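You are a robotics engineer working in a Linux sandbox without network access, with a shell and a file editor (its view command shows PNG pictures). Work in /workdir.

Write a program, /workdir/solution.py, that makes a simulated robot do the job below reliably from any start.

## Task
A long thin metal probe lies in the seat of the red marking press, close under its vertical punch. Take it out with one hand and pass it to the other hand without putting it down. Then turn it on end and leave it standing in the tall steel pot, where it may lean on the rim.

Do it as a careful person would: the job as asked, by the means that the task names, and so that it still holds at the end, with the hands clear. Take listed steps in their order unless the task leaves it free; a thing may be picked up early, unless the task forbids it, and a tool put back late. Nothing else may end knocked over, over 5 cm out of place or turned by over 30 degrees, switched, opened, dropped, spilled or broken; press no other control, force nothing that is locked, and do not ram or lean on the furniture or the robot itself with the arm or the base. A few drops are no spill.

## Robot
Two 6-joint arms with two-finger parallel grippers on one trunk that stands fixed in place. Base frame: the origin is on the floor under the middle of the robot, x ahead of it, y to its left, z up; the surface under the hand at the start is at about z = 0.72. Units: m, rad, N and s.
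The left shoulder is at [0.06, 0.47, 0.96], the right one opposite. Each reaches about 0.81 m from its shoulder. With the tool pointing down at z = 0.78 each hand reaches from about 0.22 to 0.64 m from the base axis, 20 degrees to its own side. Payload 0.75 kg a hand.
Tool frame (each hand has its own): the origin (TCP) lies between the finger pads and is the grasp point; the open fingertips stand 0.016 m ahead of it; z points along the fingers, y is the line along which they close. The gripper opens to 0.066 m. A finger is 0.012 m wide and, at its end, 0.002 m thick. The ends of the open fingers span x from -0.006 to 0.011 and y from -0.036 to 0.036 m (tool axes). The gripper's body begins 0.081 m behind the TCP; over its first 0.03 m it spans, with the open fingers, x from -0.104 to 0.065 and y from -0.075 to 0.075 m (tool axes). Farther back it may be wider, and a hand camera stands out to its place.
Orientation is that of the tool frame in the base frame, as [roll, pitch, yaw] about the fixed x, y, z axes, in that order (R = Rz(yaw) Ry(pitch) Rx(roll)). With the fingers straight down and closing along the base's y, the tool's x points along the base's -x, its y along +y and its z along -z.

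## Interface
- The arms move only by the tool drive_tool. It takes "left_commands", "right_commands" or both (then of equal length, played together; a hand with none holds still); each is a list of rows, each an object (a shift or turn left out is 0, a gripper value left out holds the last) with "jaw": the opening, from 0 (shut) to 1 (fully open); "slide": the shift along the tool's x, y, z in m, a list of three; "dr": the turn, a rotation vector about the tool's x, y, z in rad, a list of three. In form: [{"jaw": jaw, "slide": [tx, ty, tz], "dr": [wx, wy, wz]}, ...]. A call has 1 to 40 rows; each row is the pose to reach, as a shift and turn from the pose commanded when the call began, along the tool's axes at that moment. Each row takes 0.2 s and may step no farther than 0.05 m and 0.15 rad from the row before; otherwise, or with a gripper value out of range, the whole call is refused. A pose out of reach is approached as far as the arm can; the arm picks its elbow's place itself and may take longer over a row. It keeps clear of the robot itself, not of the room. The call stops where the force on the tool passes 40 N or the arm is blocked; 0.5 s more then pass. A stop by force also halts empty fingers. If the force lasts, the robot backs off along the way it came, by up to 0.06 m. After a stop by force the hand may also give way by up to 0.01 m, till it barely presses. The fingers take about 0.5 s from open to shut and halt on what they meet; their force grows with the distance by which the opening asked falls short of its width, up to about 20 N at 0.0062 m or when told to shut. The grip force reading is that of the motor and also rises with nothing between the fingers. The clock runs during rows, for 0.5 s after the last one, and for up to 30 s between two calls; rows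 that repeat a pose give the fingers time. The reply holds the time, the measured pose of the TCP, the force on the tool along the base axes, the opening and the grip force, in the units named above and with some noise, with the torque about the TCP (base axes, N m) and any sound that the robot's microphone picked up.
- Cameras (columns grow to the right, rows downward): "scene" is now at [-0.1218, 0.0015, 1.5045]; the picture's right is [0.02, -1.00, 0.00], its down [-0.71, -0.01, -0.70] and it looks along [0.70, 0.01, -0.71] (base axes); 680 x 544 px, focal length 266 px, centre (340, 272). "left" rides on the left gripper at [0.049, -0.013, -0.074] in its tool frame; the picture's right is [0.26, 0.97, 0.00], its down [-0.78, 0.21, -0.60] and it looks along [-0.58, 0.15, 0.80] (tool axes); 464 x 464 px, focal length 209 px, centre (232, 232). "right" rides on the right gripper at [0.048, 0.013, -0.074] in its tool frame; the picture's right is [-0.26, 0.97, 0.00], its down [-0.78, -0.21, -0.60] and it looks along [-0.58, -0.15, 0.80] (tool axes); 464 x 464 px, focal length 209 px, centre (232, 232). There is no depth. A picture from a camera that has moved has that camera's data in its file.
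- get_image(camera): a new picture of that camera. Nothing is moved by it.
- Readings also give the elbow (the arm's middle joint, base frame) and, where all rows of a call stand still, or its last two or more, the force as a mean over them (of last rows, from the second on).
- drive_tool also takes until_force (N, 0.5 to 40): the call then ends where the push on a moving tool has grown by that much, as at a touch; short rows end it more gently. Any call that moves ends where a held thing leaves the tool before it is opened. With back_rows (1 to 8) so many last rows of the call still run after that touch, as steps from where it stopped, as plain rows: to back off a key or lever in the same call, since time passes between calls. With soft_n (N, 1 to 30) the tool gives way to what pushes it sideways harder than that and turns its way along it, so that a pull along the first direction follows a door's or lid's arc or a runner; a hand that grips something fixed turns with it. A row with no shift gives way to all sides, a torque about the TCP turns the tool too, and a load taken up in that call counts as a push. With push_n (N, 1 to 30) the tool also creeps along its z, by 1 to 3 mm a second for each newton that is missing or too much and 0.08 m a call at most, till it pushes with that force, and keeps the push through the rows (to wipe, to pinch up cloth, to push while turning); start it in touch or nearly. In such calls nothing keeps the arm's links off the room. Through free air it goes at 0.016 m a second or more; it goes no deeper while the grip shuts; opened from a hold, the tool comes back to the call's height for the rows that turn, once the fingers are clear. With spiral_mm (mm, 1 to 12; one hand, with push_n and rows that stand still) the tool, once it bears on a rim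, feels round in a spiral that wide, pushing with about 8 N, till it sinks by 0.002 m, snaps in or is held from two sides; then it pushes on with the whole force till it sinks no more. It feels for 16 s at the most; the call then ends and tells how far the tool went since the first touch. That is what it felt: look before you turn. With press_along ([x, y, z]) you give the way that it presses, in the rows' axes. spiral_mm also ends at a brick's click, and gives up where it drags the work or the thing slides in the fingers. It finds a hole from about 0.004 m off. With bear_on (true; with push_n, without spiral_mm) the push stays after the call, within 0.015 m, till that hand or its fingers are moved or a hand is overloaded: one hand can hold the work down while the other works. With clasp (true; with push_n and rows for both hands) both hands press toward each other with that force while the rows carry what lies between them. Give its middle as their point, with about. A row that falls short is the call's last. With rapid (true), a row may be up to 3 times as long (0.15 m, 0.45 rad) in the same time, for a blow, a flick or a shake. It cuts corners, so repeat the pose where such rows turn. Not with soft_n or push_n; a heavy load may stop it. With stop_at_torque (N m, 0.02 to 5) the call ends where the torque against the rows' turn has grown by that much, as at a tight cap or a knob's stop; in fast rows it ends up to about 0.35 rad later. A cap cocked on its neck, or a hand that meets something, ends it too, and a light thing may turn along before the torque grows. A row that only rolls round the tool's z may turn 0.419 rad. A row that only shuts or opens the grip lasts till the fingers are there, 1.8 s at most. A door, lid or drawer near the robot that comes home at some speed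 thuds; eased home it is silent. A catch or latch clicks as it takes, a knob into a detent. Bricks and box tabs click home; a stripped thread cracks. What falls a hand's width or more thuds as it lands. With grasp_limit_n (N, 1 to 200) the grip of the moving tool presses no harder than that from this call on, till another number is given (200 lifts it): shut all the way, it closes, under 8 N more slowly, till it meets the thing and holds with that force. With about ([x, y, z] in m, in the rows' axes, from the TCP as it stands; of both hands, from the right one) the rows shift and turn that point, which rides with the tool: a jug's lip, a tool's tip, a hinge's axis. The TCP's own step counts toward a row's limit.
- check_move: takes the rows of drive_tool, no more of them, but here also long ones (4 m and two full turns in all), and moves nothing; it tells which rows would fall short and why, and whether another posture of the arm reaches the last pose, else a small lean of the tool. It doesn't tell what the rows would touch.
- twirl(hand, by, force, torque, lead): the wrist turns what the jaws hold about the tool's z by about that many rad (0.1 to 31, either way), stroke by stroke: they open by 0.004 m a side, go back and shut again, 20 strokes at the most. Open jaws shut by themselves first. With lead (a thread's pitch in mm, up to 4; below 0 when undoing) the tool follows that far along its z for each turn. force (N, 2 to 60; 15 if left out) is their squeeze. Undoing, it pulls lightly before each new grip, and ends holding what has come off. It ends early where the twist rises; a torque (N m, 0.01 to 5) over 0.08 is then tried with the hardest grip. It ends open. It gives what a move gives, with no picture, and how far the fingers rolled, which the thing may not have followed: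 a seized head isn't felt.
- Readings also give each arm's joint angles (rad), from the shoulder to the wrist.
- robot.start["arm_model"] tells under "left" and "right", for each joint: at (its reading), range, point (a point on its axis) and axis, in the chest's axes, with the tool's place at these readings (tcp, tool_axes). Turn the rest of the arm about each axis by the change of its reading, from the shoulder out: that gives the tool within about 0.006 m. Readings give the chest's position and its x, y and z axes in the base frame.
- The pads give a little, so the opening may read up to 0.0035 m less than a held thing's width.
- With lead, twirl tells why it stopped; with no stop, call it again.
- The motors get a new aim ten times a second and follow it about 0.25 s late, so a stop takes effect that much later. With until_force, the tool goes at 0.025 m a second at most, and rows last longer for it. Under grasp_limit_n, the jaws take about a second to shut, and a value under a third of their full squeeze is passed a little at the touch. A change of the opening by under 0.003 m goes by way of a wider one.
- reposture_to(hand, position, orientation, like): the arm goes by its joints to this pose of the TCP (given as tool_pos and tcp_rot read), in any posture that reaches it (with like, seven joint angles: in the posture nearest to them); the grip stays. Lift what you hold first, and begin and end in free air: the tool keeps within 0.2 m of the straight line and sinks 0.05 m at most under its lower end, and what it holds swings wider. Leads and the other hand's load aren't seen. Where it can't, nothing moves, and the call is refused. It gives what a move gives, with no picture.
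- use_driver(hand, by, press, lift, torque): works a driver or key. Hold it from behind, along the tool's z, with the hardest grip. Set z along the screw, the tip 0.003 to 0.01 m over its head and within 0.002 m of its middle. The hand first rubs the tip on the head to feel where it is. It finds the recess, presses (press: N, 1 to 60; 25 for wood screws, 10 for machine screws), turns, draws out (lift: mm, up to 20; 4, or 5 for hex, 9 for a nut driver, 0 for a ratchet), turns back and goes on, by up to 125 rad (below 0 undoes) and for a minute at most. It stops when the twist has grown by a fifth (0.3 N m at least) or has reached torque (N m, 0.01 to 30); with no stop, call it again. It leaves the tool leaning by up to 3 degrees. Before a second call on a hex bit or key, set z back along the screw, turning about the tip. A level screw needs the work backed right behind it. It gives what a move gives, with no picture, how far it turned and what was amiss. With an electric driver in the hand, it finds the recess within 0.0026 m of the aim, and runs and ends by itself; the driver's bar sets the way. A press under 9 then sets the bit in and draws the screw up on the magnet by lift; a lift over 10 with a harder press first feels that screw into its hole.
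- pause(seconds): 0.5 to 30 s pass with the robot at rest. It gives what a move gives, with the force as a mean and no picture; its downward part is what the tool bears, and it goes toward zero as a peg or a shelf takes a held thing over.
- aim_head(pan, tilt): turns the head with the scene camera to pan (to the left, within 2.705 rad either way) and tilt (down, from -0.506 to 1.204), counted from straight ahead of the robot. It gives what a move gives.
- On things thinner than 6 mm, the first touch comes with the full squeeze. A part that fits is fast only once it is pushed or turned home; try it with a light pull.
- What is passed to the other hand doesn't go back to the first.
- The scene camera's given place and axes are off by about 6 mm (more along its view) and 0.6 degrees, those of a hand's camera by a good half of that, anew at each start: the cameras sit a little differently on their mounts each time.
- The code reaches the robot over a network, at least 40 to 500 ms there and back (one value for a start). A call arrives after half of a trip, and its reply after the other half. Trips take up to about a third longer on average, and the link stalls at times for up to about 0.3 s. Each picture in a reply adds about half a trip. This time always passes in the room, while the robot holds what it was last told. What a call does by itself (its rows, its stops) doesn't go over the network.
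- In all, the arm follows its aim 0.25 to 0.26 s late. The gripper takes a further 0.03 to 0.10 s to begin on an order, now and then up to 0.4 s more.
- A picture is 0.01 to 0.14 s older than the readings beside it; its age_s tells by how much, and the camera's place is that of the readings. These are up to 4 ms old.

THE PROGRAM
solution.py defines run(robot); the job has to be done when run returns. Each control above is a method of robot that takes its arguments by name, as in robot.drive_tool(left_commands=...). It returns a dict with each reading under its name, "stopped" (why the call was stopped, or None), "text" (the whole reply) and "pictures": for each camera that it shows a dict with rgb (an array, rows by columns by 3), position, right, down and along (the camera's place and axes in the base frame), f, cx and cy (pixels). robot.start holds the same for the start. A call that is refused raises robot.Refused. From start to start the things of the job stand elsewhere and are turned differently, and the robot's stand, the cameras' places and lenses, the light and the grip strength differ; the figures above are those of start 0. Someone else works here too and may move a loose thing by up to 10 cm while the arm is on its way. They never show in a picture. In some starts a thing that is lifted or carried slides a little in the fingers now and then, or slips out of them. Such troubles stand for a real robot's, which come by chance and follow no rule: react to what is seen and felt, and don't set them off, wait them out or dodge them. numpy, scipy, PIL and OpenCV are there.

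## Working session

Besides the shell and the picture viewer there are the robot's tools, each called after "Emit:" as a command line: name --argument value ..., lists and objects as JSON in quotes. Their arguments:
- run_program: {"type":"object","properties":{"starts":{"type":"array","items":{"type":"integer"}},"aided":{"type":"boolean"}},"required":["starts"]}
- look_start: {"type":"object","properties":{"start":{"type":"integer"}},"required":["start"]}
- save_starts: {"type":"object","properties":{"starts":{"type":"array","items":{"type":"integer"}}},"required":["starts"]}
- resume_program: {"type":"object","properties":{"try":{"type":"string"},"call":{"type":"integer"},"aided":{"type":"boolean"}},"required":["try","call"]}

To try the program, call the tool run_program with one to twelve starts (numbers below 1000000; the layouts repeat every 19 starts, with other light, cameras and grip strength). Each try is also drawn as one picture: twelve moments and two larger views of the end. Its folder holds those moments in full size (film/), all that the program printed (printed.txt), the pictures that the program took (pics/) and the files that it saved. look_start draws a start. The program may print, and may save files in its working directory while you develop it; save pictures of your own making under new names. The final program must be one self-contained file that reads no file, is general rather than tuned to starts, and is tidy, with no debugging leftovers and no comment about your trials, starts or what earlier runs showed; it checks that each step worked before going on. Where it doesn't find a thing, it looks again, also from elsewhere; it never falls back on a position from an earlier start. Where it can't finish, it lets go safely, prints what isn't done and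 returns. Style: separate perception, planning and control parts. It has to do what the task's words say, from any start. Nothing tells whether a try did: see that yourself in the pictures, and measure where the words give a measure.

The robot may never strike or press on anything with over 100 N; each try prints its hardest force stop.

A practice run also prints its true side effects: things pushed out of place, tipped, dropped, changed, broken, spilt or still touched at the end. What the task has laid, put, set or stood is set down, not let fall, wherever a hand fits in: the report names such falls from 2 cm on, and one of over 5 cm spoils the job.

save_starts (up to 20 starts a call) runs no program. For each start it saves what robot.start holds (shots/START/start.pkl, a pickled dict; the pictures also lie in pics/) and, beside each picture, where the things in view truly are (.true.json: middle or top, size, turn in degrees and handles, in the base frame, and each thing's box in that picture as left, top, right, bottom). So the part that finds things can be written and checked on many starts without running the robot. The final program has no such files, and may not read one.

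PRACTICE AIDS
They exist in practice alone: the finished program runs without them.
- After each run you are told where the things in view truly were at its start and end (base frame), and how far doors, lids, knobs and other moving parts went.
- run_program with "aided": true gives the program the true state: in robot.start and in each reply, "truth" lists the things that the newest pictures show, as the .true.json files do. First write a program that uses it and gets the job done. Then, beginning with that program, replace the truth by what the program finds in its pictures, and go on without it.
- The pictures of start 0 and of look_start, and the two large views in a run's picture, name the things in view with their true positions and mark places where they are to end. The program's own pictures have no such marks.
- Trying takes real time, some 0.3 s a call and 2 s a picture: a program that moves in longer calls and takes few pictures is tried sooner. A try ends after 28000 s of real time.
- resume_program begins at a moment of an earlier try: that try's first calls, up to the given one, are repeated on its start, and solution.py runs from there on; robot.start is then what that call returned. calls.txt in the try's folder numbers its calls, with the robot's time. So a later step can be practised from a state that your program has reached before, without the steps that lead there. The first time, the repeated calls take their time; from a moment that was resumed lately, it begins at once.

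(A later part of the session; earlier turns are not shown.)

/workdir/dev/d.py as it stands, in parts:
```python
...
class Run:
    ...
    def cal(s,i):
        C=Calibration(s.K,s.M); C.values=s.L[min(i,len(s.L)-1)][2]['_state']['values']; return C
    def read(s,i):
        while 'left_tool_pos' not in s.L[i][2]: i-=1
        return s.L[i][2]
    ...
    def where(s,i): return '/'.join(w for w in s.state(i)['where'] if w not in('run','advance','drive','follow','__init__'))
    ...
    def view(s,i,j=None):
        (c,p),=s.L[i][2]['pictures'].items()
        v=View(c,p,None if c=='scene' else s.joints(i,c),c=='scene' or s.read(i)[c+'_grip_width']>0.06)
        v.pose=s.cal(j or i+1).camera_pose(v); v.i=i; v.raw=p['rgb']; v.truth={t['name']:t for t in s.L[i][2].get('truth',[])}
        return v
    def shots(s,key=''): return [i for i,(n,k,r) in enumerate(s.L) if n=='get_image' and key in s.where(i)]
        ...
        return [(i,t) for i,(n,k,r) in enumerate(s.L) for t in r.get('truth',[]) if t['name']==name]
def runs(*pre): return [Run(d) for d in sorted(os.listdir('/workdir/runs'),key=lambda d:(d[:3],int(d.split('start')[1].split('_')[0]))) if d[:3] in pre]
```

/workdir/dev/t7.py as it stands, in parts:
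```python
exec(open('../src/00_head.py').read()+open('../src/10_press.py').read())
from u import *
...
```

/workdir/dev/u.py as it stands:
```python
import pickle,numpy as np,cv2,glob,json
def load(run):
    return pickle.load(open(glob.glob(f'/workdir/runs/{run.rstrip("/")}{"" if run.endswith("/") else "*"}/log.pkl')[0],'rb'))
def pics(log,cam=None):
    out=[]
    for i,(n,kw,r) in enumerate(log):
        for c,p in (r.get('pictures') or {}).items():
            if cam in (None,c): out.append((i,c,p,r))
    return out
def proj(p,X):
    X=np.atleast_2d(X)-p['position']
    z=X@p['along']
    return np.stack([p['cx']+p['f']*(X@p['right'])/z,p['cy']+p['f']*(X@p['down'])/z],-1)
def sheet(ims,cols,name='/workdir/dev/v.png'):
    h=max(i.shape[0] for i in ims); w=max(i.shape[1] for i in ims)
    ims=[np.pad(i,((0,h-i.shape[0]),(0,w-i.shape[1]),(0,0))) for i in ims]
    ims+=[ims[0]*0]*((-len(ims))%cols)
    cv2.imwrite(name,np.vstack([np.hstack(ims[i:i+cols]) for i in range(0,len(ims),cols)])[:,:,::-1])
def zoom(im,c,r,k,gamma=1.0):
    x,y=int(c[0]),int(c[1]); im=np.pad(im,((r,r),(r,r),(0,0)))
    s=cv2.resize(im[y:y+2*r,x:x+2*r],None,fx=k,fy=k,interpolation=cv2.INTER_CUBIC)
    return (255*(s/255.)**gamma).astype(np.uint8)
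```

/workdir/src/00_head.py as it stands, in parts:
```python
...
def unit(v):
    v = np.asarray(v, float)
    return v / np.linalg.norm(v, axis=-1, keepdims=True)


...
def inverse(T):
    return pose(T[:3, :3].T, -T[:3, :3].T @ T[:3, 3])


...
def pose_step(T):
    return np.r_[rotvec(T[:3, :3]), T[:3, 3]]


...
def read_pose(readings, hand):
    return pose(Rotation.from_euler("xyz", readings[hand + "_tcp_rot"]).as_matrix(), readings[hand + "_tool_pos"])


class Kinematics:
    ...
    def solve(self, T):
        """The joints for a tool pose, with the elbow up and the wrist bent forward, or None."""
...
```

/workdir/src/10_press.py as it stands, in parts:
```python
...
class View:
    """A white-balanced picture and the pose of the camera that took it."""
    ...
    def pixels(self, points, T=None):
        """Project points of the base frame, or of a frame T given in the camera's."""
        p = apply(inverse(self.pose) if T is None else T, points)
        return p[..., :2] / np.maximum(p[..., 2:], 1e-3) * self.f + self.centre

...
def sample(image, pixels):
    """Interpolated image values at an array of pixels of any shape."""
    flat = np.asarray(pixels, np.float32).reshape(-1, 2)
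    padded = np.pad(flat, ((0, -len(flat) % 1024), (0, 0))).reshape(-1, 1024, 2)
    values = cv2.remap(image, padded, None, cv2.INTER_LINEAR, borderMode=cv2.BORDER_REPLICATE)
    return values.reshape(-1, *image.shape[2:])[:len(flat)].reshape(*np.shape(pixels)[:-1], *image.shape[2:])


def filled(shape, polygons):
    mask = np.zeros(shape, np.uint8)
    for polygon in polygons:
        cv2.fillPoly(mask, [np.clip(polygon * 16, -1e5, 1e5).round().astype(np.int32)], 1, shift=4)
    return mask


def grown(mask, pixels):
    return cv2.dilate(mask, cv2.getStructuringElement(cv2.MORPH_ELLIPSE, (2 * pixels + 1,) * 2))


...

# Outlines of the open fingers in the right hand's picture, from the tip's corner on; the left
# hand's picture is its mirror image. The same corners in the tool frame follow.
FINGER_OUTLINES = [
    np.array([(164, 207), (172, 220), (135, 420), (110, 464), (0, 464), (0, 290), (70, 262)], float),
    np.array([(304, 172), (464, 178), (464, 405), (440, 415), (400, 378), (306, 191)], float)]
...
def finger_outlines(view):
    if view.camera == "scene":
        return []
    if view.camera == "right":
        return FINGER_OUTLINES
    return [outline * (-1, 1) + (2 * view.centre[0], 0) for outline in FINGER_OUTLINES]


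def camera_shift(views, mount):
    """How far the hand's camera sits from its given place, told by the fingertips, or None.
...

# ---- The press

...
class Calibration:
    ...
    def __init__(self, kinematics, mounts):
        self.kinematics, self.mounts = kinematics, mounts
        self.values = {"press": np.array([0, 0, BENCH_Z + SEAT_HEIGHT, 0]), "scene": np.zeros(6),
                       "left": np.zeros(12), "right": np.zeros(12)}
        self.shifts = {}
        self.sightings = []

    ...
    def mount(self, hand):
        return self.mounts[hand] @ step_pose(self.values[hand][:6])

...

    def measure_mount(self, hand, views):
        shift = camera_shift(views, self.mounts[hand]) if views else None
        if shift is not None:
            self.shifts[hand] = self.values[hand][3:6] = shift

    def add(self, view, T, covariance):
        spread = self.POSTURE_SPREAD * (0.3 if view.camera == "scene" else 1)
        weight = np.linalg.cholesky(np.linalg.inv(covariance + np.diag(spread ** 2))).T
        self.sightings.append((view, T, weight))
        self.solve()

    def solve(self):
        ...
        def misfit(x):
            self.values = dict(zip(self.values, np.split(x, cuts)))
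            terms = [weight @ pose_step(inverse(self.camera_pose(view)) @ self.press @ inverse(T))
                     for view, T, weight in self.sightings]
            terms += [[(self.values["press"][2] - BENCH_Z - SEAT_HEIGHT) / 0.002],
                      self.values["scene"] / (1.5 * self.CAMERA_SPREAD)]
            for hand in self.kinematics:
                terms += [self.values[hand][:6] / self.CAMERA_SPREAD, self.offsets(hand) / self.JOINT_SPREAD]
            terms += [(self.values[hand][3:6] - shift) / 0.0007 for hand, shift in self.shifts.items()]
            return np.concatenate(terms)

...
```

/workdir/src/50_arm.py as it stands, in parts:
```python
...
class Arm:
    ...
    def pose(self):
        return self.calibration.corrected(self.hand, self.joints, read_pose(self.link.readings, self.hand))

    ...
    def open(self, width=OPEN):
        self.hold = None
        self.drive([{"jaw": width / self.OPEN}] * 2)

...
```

View /workdir/dev/v.png

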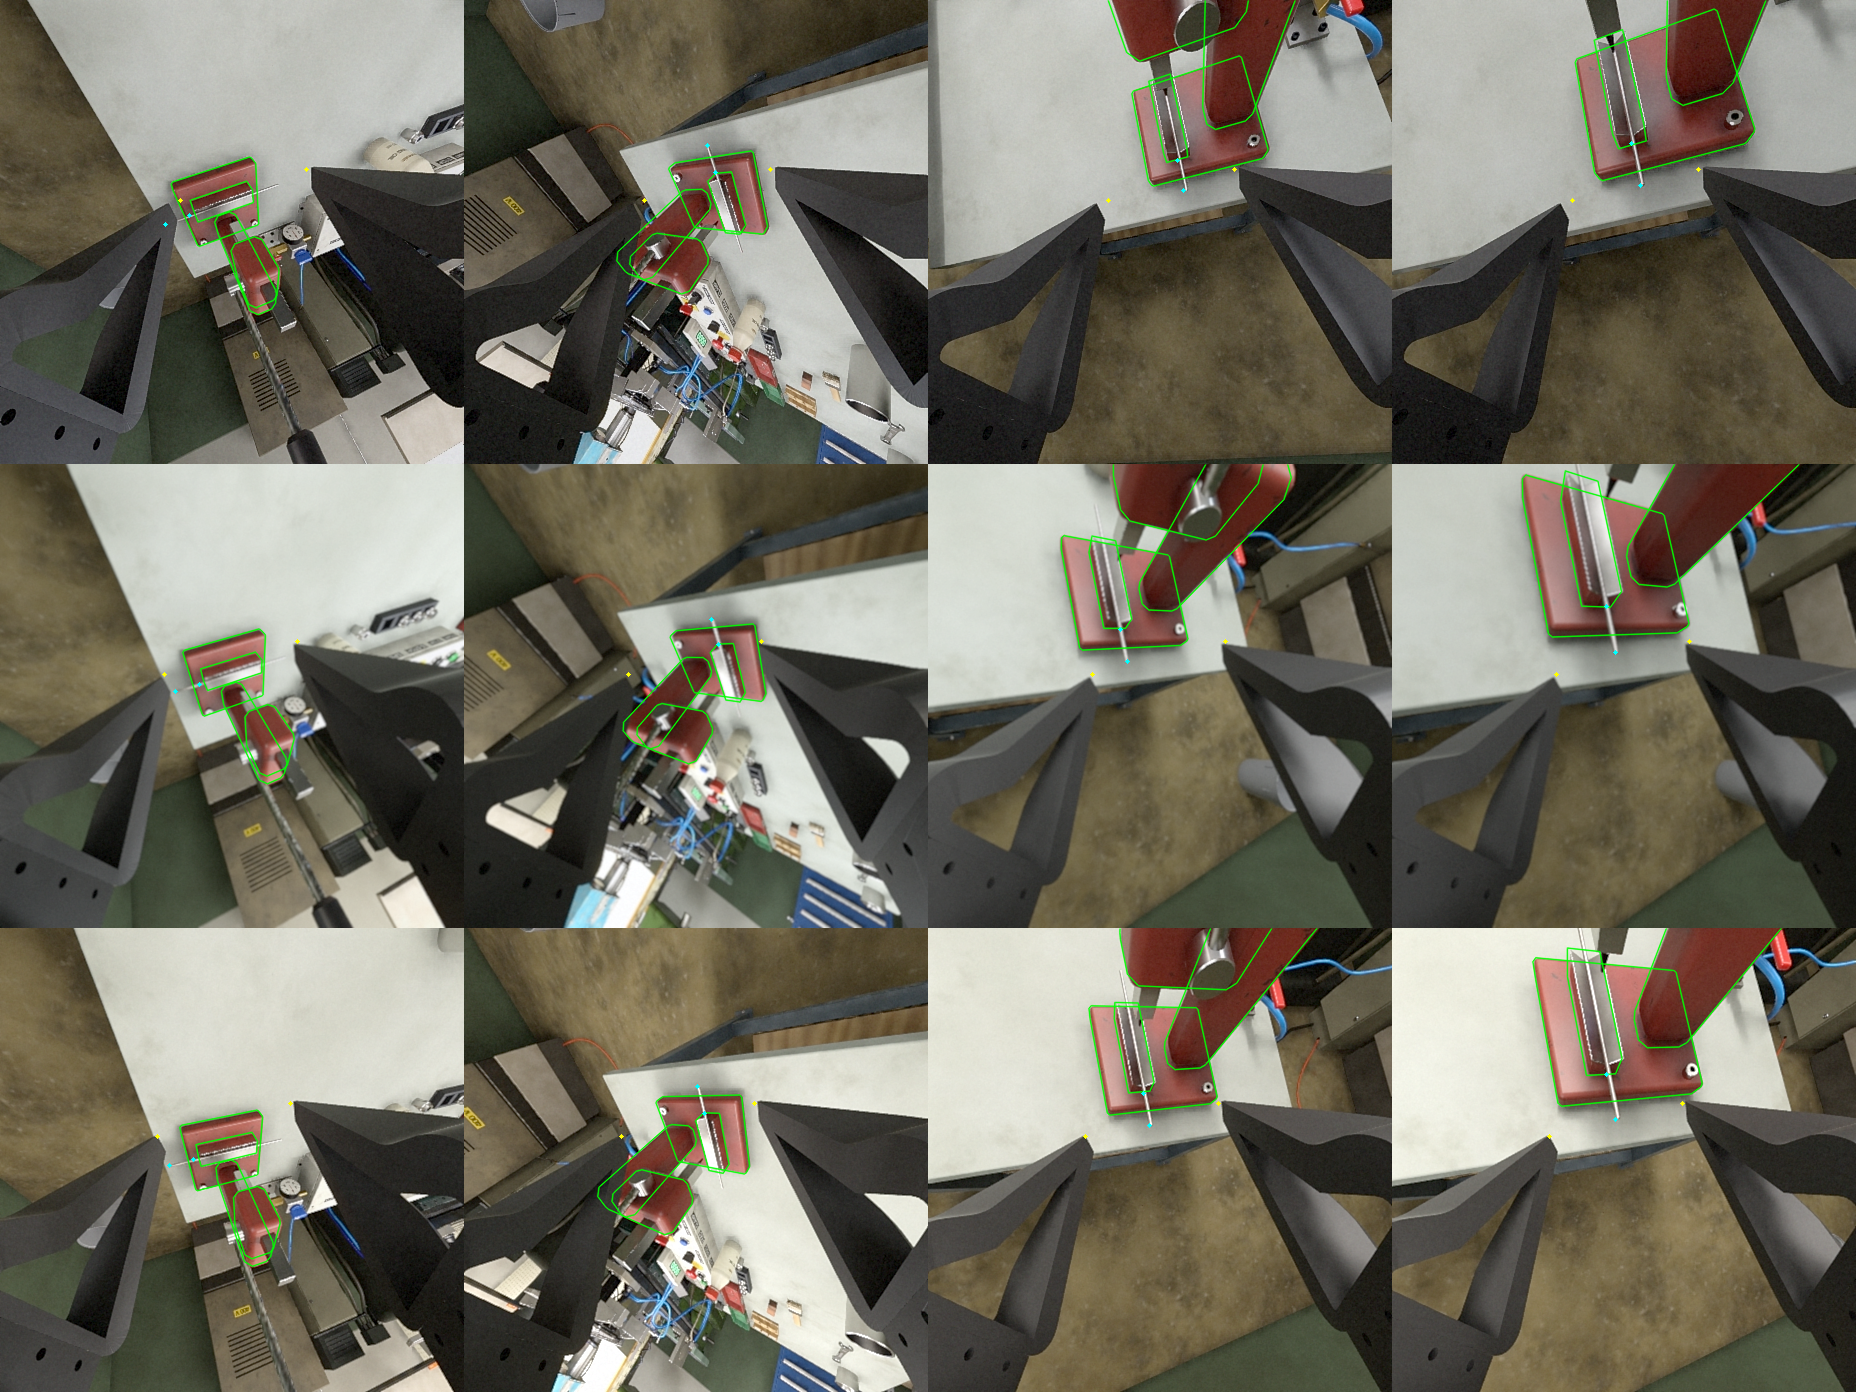

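```bash
cd /workdir/dev && cat > t23.py <<'E'
from d import *
for R in runs('007','008'):
    st=R.L[0][2]; out=[R.name]
    for h in 'left','right':
        S=[i for i in R.shots() if h in R.L[i][2]['pictures'] and R.read(i)[h+'_grip_width']>0.06]
        a=camera_shift([R.view(i) for i in S],R.M[h]); p=st['pictures'][h]
        out+=[h[0],p['f'],p['cx'],(R.M[h][:3,3]*1000).round(1),'used',(R.cal(999).values[h][3:6]*1000).round(1),'all',None if a is None else (a*1000).round(1)]
    print(*out)
E
python t23.py
```

```text
Traceback (most recent call last):
  File "/workdir/dev/t23.py", line 5, in <module>
    S=[i for i in R.shots() if h in R.L[i][2]['pictures'] and R.read(i)[h+'_grip_width']>0.06]
                  ~~~~~~~^^
  File "/workdir/dev/d.py", line 25, in shots
    def shots(s,key=''): return [i for i,(n,k,r) in enumerate(s.L) if n=='get_image' and key in s.where(i)]
                                                                                                ~~~~~~~^^^
  File "/workdir/dev/d.py", line 17, in where
    def where(s,i): return '/'.join(w for w in s.state(i)['where'] if w not in('run','advance','drive','follow','__init__'))
                                               ~~~~~~~^^^
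  File "/workdir/dev/d.py", line 16, in state
    def state(s,i): return s.L[min(i,len(s.L)-1)][2]['_state']
                           ~~~~~~~~~~~~~~~~~~~~~~~~~^^^^^^^^^^
KeyError: '_state'
```

```bash
cd /workdir/dev && sed -i "s/runs('007','008')/runs('008')/" t23.py && python t23.py; ls; sed -n 1,60p t9.py 2>/dev/null | head -60
```

```text
008_start3 l 209.2 232.0 [ 48.3 -13.5 -74.3] used [-3.4  2.3  3.3] all [-3.6  2.5  3.4] r 209.2 232.0 [ 48.4  12.9 -74.8] used [ 3.2  0.7 -0.4] all [ 3.3  0.7 -1.2]
008_start6 l 209.2 232.0 [ 49.3 -13.4 -74.5] used [-2.9 -4.1 -1.6] all [-3.1 -4.2 -1.6] r 209.2 232.0 [ 48.7  13.  -74.5] used [1.7 2.  4.8] all [1.6 2.1 4.9]
008_start8 l 209.2 232.0 [ 48.1 -13.4 -74.4] used [-3.2  3.1 -4. ] all [-3.1  2.9 -4.5] r 209.2 232.0 [ 48.5  12.7 -74.4] used [0.8 2.1 3.3] all [3.1 3.  8.3]
008_start10 l 209.2 232.0 [ 49.4 -12.2 -74.4] used [-3.6  5.3 -0.8] all [-3.5  5.2 -1.2] r 209.2 232.0 [ 48.7  12.9 -74.5] used [-2.6  1.   1.6] all [-2.2  0.9  2.3]
008_start11 l 209.2 232.0 [ 48.4 -12.2 -74.3] used [-3.5  4.1  3.2] all [-3.4  3.9  2.9] r 209.2 232.0 [ 48.4  13.2 -74.4] used [-1.2  1.1 -9.5] all [-0.3  0.4 -6.8]
008_start12 l 209.2 232.0 [ 49.8 -12.7 -74.4] used [-2.7  2.6 -4.1] all [-2.6  2.4 -4.7] r 209.2 232.0 [ 48.9  12.7 -74.5] used [-6.   5.1 -8. ] all [-2.   1.7  1.8]
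008_start13 l 209.2 232.0 [ 49.3 -13.3 -74.3] used [-3.1  2.   1.9] all [-2.8  2.   0.8] r 209.2 232.0 [ 48.6  12.9 -74.6] used [-0.  -1.9 -4.8] all [ 3.4 -2.6 -5.6]
008_start14 l 209.2 232.0 [ 49.6 -13.  -74.4] used [-5.2 -2.2 -1.6] all [-5.2 -2.2 -2.4] r 209.2 232.0 [ 48.7  12.7 -74.7] used [ 3.9 -0.1 -1.5] all [ 4.5  0.1 -1.6]
008_start16 l 209.2 232.0 [ 49.1 -12.  -74.4] used [-1.8  2.8  4.1] all [-1.9  3.   4.2] r 209.2 232.0 [ 48.7  13.  -74.4] used [ 1.1  2.2 -2.9] all [ 1.4  2.5 -3. ]
008_start17 l 209.2 232.0 [ 48.8 -13.7 -74.1] used [-1.8  0.3 -4.1] all [-1.9  0.3 -4.3] r 209.2 232.0 [ 48.5  12.8 -74.1] used [ 4.  -1.1  1.2] all [ 4.4 -0.9  1.2]
008_start18 l 209.2 232.0 [ 48.7 -12.1 -74.6] used [-1.1  1.  -2. ] all [-0.9  0.8 -2.5] r 209.2 232.0 [ 49.1  13.  -74.6] used [ 3.2 -2.   1.9] all [ 3.7 -2.   1.8]
008_start19 l 209.2 232.0 [ 49.4 -12.9 -74.5] used [-1.3  1.   0.4] all [-1.2  0.7 -0. ] r 209.2 232.0 [ 49.4  12.9 -74.1] used [ 0.9  6.7 -3.8] all [ 2.1  5.5 -0.4]
ba0.pkl
ba0.py
d.py
e1.py
e2.py
e3.py
e4.py
err0.py
fake.py
fitm.pkl
fitm.py
kin0.py
lib0.py
logger.py
m0.png
m1.png
press0.py
t1.py
t10.py
t11.py
t12.py
t13.py
t14.py
t15.py
t16.py
t2.py
t20.py
t21.py
t22.py
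t23.py
t3.py
t4.py
t5.py
t6.py
t7.py
t8.py
t9.py
u.py
v.png
v2.png
exec(open('../src/00_head.py').read())
import pickle
from u import *
np.set_printoptions(linewidth=220,suppress=True,precision=2)
st=pickle.load(open('../shots/0/start.pkl','rb')); K={h:Kinematics(st,h) for h in('left','right')}
L=load('004_start1/')
e=[]
for n,kw,r in L:
    if n=='drive_tool':
        for h in K:
            T=pose(Rotation.from_euler('xyz',r[h+'_tcp_rot']).as_matrix(),r[h+'_tool_pos']); e.append(pose_step(inverse(T)@Kinematics(L[0][2],h).forward(np.array(r[h+'_joint angles'])[Kinematics.JOINTS])))
print('model err',np.abs(e).max(0)*1e3)
def grasp(point,d,theta,roll):
    return pose(frame(d,UP)@rot(UP*roll)@rot([0,-theta,0]),point)
res=[]
for x,y,z in ((0.38,-0.05,0.93),(0.42,0.0,0.93),(0.45,-0.05,0.93),(0.45,0.05,0.93),(0.35,0,0.93)):
  out=[]
  for az in (60,75,90,105,120):
    for el in (-15,0,15,30):
        d=rot(UP*np.radians(az))@rot([0,-np.radians(el),0])@[1,0,0]; m=np.array([x,y,z])
        def mr(roll):
            G=grasp(m-0.08*d,d,np.radians(50),roll); return min(K['right'].margin(K['right'].solve(shifted(G,-G[:3,2]*b))) for b in (0,0.08))
        def ml(roll):
            return min(K['left'].margin(K['left'].solve(grasp(m+(0.065+b)*d,-d,np.radians(17),roll+r))) for b,r in ((0,0),(0.08,0),(0.08,0.8)))
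        rs=np.radians(np.arange(-60,61,15)); a=max(rs,key=mr); b=max(np.radians([-45,-30,-15,0]),key=ml)
        out.append((min(mr(a),ml(b)),az,el,np.degrees(a),mr(a),mr(0),np.degrees(b),ml(b)))
  out.sort(reverse=True); print(x,y,z); print(np.array(out[:6])); print(np.array([o for o in out if o[1]==90]))
```

```bash
cd /workdir/dev && cat > t24.py <<'E'
from d import *
ims=[]
for name in ('008_start14','008_start16'):
  R=Run(name)
  for h in 'right','left':
    S=[i for i in R.shots() if h in R.L[i][2]['pictures'] and R.read(i)[h+'_grip_width']>0.06]
    V=[R.view(i) for i in S]
    b=np.max([v.grey/np.percentile(v.grey,90) for v in V],axis=0); b=np.dstack([np.clip(b*230,0,255).astype(np.uint8)]*3)
    for o in finger_outlines(V[0]):
        c=o[0].astype(int); z=zoom(b,c,40,5,0.7); z=np.ascontiguousarray(z)
        cv2.polylines(z,[((o-c+40+0.5)*5-0.5).round().astype(np.int32)],True,(0,255,0),1); ims.append(z)
sheet(ims,4)
E
python t24.py
```

```text
(no output)
```

View /workdir/dev/v.png

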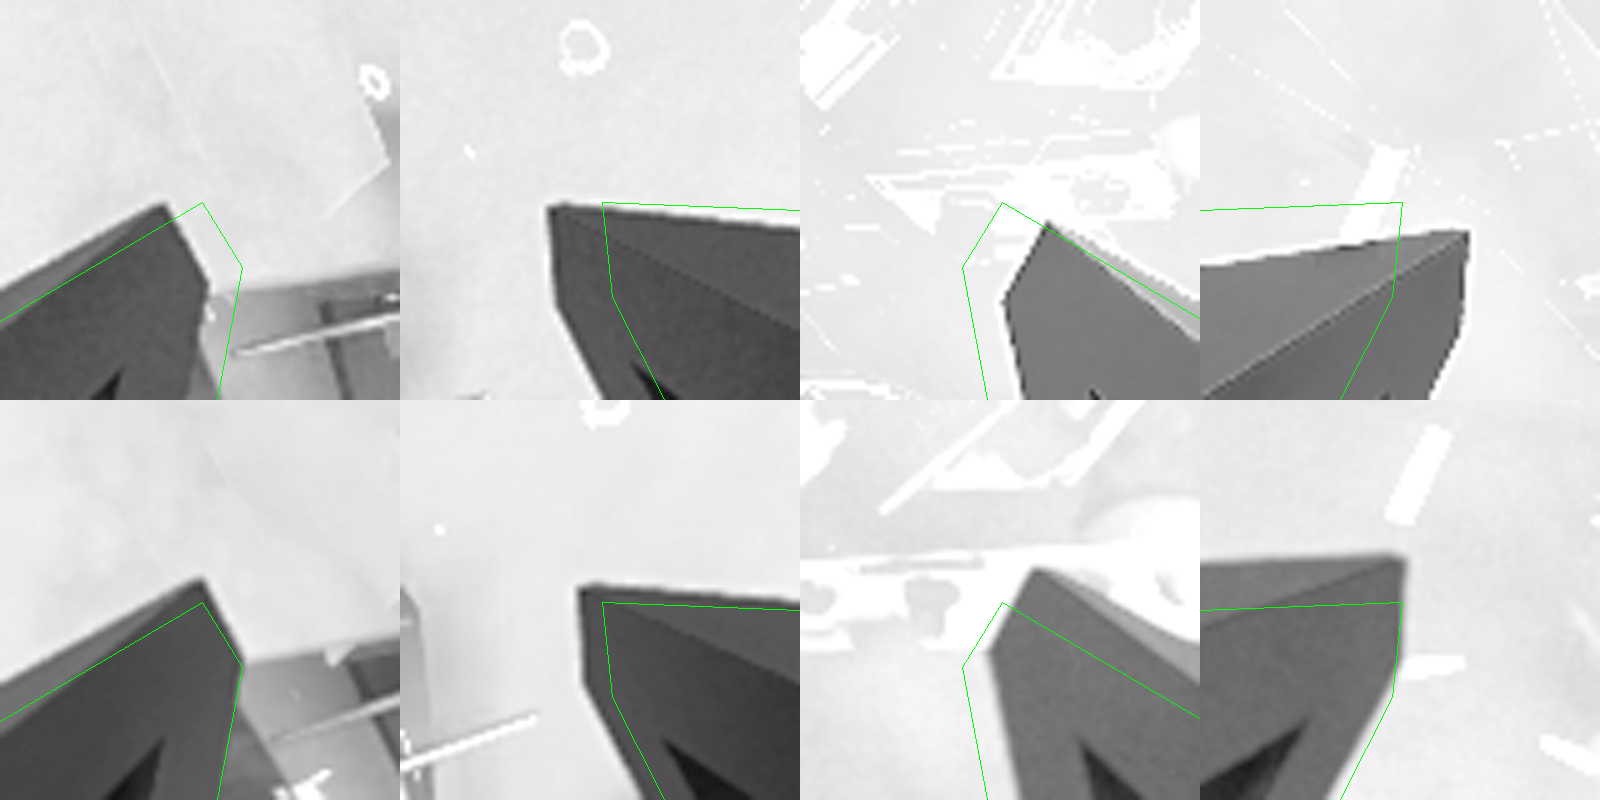

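```bash
cd /workdir/dev && cat > t25.py <<'E'
from d import *
# subpixel fit of the three silhouette edges at each tip, in the right hand's picture convention
def edges(b,o,move):
    P=np.array([o[-1] if o[0][0]<232 else o[1], o[0], o[1] if o[0][0]<232 else o[-1], o[2] if o[0][0]<232 else o[-2]])+move
    lines=[]
    for it in range(3):
        lines=[]
        for k,(a,c,lo,hi) in enumerate(((P[1],P[0],4,40),(P[1],P[2],3,np.linalg.norm(P[2]-P[1])-3),(P[2],P[3],3,25))):
            d=unit(c-a); n=np.array([d[1],-d[0]]); n*=np.sign(n@(a+d*10-(o.mean(0) if k else o[0]+move+(0,40))))
            t=np.arange(lo,hi); s=np.arange(-4,4.1,.25); v=sample(b,a+t[:,None,None]*d+s[:,None]*n)
            i0,i1=v[:,:4].mean(1),v[:,-4:].mean(1)
            if np.median(i1-i0)<0.35: return None
            off=4.125-0.25*np.clip((v-i0[:,None])/(i1-i0)[:,None],0,1).sum(1)
            f=least_squares(lambda x:x[0]+x[1]*t-off,[0,0],loss='cauchy',f_scale=.3)
            if np.median(np.abs(f.fun))>0.25: return None
            lines.append((a+f.x[0]*n,unit(d+f.x[1]*n)))
        def X(l,m): return l[0]+l[1]*np.linalg.solve(np.c_[l[1],-m[1]],m[0]-l[0])[0]
        c0,c1=X(lines[0],lines[1]),X(lines[1],lines[2]); P=np.array([c0+lines[0][1]*60,c0,c1,c1+lines[2][1]*60])
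    return P
def measure(V,h):
    b=np.clip(np.max([v.grey/np.percentile(v.grey,90) for v in V],axis=0),0,1).astype(np.float32)
    if h=='left': b=np.ascontiguousarray(b[:,::-1])
    out=[]
    for o in FINGER_OUTLINES:
        inside=filled(b.shape,[o]); outer,inner=grown(inside,2)-inside,inside&grown(1-inside,2); x,y=o[0].astype(int); r=22; re=18
        w=np.s_[y-r:y+r+1,x-r:x+r+1]; t=outer[w]/outer[w].sum()-inner[w]/inner[w].sum()
        _,c,_,pl=cv2.minMaxLoc(cv2.matchTemplate(b[y-r-re:y+r+re+1,x-r-re:x+r+re+1],t.astype(np.float32),cv2.TM_CCORR))
        P=edges(b,o,np.array(pl)-re) if c>0.4 else None
        if P is None: return None
        out.append(P)
    return np.array(out)
D=[]; seen=set()
for name in sorted(os.listdir('/workdir/runs')):
    if name[:3] not in('005','006','007','008'): continue
    L=load(name+'/'); k=int(name.split('start')[1]); st=L[0][2]
    for h in 'right','left':
        if (k,h) in seen: continue
        V=[]; last=st
        for n,kw,r in L:
            if 'left_tool_pos' in r: last=r
            if h in (r.get('pictures') or {}) and last[h+'_grip_width']>0.06: V.append(View(h,r['pictures'][h]))
        m=measure(V,h)
        M=inverse(read_pose(st,h))@V[0].pose
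        if h=='left': M=np.diag([1,-1,1,1])@M@np.diag([-1,1,1,1])
        if m is not None: D.append((k,h,m,M)); seen.add((k,h))
pickle.dump(D,open('tips.pkl','wb'))
for h in 'right','left':
    A=np.array([d[2] for d in D if d[1]==h]); print(h,len(A)); print(A.mean(0).reshape(2,-1).round(1)); print(A.std(0).reshape(2,-1).round(1))
Ms=np.array([pose_step(inverse(D[0][3])@d[3]) for d in D]); print(Ms.std(0)*[57,57,57,1e3,1e3,1e3])
for h in 'right','left':
  X=[]
  for k,hh,m,M in D:
    if hh!=h: continue
    x=[]
    for P,y in zip(m,(-.033,.033)):
        for p in P[1:3]:
            r=M[:3,:3]@np.r_[(p-231.5)/209.2,1]; x.append(r)
    X.append(unit(np.array(x)))
  r=np.mean(X,0); e=np.mean([d[3][:3,3] for d in D if d[1]==h],0)
  print(h); print(np.array([e+a*(y-e[1])/a[1] for a,y in zip(r,(-.033,-.033,.033,.033))])*1e3)
  # the mean rays, cut with the plane z=0.016
  print(np.array([e+a*(0.016-e[2])/a[2] for a in r])*1e3)
E
python t25.py
```

```text
right 7
[[111.5 236.5 164.  207.5 172.7 224.  161.3 282.9]
 [361.5 178.7 301.8 172.8 303.  193.7 331.3 246.5]]
[[4.2 3.3 4.2 3.  3.8 2.8 4.4 2.7]
 [4.2 5.1 4.1 3.5 3.8 3.3 4.6 3.7]]
left 3
[[112.1 242.2 160.6 207.1 169.4 223.9 157.3 282.6]
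 [358.9 178.  299.2 172.5 300.3 192.9 328.  246.1]]
[[4.  2.4 1.9 6.  2.  5.2 2.6 5.3]
 [4.8 8.3 4.6 5.6 4.3 5.7 5.3 6.1]]
[0.05  0.043 0.052 0.3   0.28  0.304]
right
[[  6.615 -33.     15.924]
 [ -3.684 -33.     15.961]
 [  9.416  33.     11.101]
 [ -0.749  33.     11.452]]
[[  6.579 -33.038  16.   ]
 [ -3.707 -33.02   16.   ]
 [  7.17   34.157  16.   ]
 [ -3.365  34.07   16.   ]]
left
[[  8.956 -33.     13.533]
 [ -1.058 -33.     13.396]
 [  9.     33.     14.199]
 [ -1.46   33.     15.018]]
[[  7.828 -34.295  16.   ]
 [ -2.547 -34.369  16.   ]
 [  8.184  33.402  16.   ]
 [ -2.016  33.217  16.   ]]
```

```bash
cd /workdir && python - <<'E'
f='src/10_press.py'
s=open(f).read()
a=s.index("# Outlines of the open fingers"); b=s.index("# ---- The press")
s=s[:a]+'''# Outlines of the open fingers in the right hand's picture; the left hand's picture is its mirror
# image. The second point of each is the tip's upper corner, whose place in the tool frame follows.
FINGER_OUTLINES = np.array([
    [(112, 237), (164, 207.5), (172.7, 224), (161, 283), (110, 464), (0, 464), (0, 290)],
    [(361, 178), (302, 173), (303, 193.7), (331, 246), (440, 415), (464, 405), (464, 185)]])
FINGER_CORNERS = np.array([(0.0076, -0.0335, 0.016), (0.0076, 0.0335, 0.016)])


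def finger_outlines(view):
    if view.camera == "scene":
        return []
    return FINGER_OUTLINES if view.camera == "right" else FINGER_OUTLINES * (-1, 1) + (2 * view.centre[0], 0)


def match_fingertip(bright, outline):
    """The contrast of the dark tip's three edges where they fit best, and its corner's pixel there."""
    ticks = np.arange(-18, 18.1, 0.5)
    moves = np.stack(np.meshgrid(ticks, ticks), -1).reshape(-1, 1, 2)
    contrasts = []
    for start, end in outline[[1, 0]], outline[[1, 2]], outline[[2, 3]]:
        along = unit(end - start)
        out = np.array([along[1], -along[0]])
        out *= np.sign(out @ (start - outline[:4].mean(0)))
        points = moves + start + np.outer(np.arange(2, min(np.linalg.norm(end - start), 24) - 1, 1.5), along)
        contrasts.append((sample(bright, points + out) - sample(bright, points - out)).mean(1))
    contrast = np.cbrt(np.prod(np.maximum(contrasts, 0), axis=0))
    return contrast.max(), outline[1] + moves[contrast.argmax(), 0]


class Fingertips:
    """Where a hand's camera sees its open fingertips, which tells how it sits on its mount."""

    def __init__(self):
        self.brightest, self.matches, self.view = 0, [(0.0, None)] * 2, None

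    @property
    def found(self):
        return all(contrast > 0.25 for contrast, _ in self.matches)

    def update(self, view):
        """Keep each tip's clearest sight: the fingers are dark in all pictures, their background in some."""
        bright = np.minimum(view.grey / np.percentile(view.grey, 90), 1)
        self.view, self.brightest = view, np.maximum(self.brightest, bright)
        for image in bright, self.brightest:
            self.matches = [max(best, match_fingertip(image, outline), key=lambda match: match[0])
                            for best, outline in zip(self.matches, finger_outlines(view))]

    def misfit(self, mount):
        corners = FINGER_CORNERS * (1, 1 if self.view.camera == "right" else -1, 1)
        return (self.view.pixels(corners, inverse(mount)) - [pixel for _, pixel in self.matches]).ravel()


'''+s[b:]
s=s.replace('''        self.shifts = {}
''','''        self.fingertips = {hand: Fingertips() for hand in kinematics}
''')
a=s.index("    def measure_mount"); b=s.index("    def add(self")
s=s[:a]+s[b:]
s=s.replace('''            terms += [(self.values[hand][3:6] - shift) / 0.0007 for hand, shift in self.shifts.items()]
''','''            terms += [tips.misfit(self.mount(hand)) / 0.7 for hand, tips in self.fingertips.items() if tips.found]
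''')
open(f,'w').write(s)
E
cd dev && cat > t26.py <<'E'
from d import *
import time
ims=[]
for R in runs('008'):
    out=[R.name[4:]]
    for h in 'right','left':
        S=[0]+[i for i in R.shots() if h in R.L[i][2]['pictures'] and R.read(i)[h+'_grip_width']>0.06]
        F=Fingertips(); res=[]
        for k,i in enumerate(S):
            v=R.view(i) if i else View(h,R.L[0][2]['pictures'][h]); F.update(v)
            if k in ((2,4) if h=='right' else (3,5,len(S)-1)):
                x=least_squares(lambda x:F.misfit(R.M[h]@pose(p=x)),np.zeros(3)); res.append(f'{F.matches[0][0]:.2f},{F.matches[1][0]:.2f} {(x.x*1e3).round(1)} {np.abs(x.fun).max():.1f}')
        out+=['|',h[0]]+res
    print(*out)
E
python t26.py
```

```text
start3 | r 0.45,0.76 [2.  0.4 0.5] 0.0 0.63,0.76 [2.  0.4 0.5] 0.0 | l 0.57,0.59 [-1.2  2.4  4.1] 0.5 0.57,0.59 [-1.2  2.4  4.1] 0.5 0.57,0.59 [-1.2  2.4  4.1] 0.5
start6 | r 0.40,0.72 [-0.2  2.4  5.4] 0.5 0.61,0.72 [-0.2  2.4  5.4] 0.5 | l 0.56,0.62 [-1.2 -3.6  0.4] 1.0 0.56,0.62 [-1.2 -3.6  0.4] 1.0 0.58,0.62 [-1.2 -3.4  0.3] 0.7
start8 | r 0.19,0.54 [1.9 2.8 7.9] 1.5 0.39,0.55 [2.  3.1 8. ] 0.6 | l 0.67,0.65 [-1.2  2.9 -2.8] 0.1 0.67,0.65 [-1.2  2.9 -2.8] 0.1 0.67,0.65 [-1.2  2.9 -2.8] 0.1
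start10 | r 0.31,0.69 [-4.   0.9  3.3] 0.1 0.53,0.69 [-4.   0.9  3.3] 0.1 | l 0.66,0.60 [-2.9  6.   0.8] 0.2 0.66,0.60 [-2.9  6.   0.8] 0.2 0.66,0.60 [-2.9  6.   0.8] 0.2
start11 | r 0.29,0.54 [-2.4  0.  -4.8] 0.1 0.44,0.54 [-2.4  0.  -4.8] 0.1 | l 0.60,0.59 [-2.6  3.9  3.9] 0.3 0.60,0.59 [-2.6  3.9  3.9] 0.3 0.60,0.59 [-2.6  3.9  3.9] 0.3
start12 | r 0.35,0.74 [-3.6  2.   2.3] 0.6 0.63,0.74 [-3.4  1.8  2.7] 0.8 | l 0.67,0.70 [-1.9  3.5 -1.8] 0.5 0.67,0.70 [-1.9  3.5 -1.8] 0.5 0.67,0.70 [-1.9  3.5 -1.8] 0.5
start13 | r 0.16,0.41 [ 1.8 -2.6 -3.8] 0.7 0.23,0.41 [ 1.7 -2.4 -4.3] 0.5 | l 0.58,0.54 [-1.2  2.7  2.9] 0.6 0.58,0.54 [-1.2  2.7  2.9] 0.6 0.58,0.54 [-1.2  2.7  2.9] 0.6
start14 | r 0.33,0.74 [ 3.  -0.2 -0. ] 0.0 0.49,0.74 [ 3.  -0.2 -0. ] 0.0 | l 0.89,0.76 [-3.8 -1.3 -0.3] 0.2 0.89,0.76 [-3.8 -1.3 -0.3] 0.2 0.89,0.76 [-3.8 -1.3 -0.3] 0.2
start16 | r 0.33,0.70 [-0.5  3.  -2.2] 0.4 0.33,0.70 [-0.5  3.  -2.2] 0.4 | l 0.53,0.52 [-1.5  3.1  5.4] 0.3 0.53,0.52 [-1.5  3.1  5.4] 0.3 0.53,0.52 [-1.5  3.1  5.4] 0.3
start17 | r 0.40,0.78 [ 2.7 -1.   2. ] 0.2 0.45,0.78 [ 2.7 -1.   2. ] 0.2 | l 0.78,0.79 [ 0.5  0.7 -2.7] 0.4 0.78,0.79 [ 0.5  0.7 -2.7] 0.4 0.78,0.79 [ 0.5  0.7 -2.7] 0.4
start18 | r 0.39,0.76 [ 2.2 -1.5  3. ] 0.3 0.68,0.76 [ 2.2 -1.6  3.1] 0.6 | l 0.74,0.73 [-0.4  0.9 -0.9] 0.5 0.74,0.73 [-0.4  0.9 -0.9] 0.5 0.74,0.73 [-0.4  0.9 -0.9] 0.5
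start19 | r 0.31,0.61 [0.8 6.2 0.5] 0.5 0.60,0.61 [0.8 6.2 0.5] 0.5 | l 0.76,0.69 [-0.1  1.8  1.9] 0.8 0.76,0.69 [-0.1  1.8  1.9] 0.8 0.76,0.69 [-0.1  1.8  1.9] 0.8
```

```bash
cd /workdir/dev && cat > t27.py <<'E'
from d import *
ims=[]
for name in sys.argv[1:]:
    R=Run(name); S=[i for i in R.shots() if R.where(i) in('put_in_pot/look',) or 'check_standing' in R.where(i)][-5:]
    for i in S: ims.append(cv2.resize(R.view(i).raw,None,fx=0.8,fy=0.8,interpolation=cv2.INTER_AREA))
    ims+=[ims[0]*0]*(5-len(S))
sheet(ims,5)
E
python t27.py 008_start3 008_start8 008_start12 008_start13
```

```text
(no output)
```

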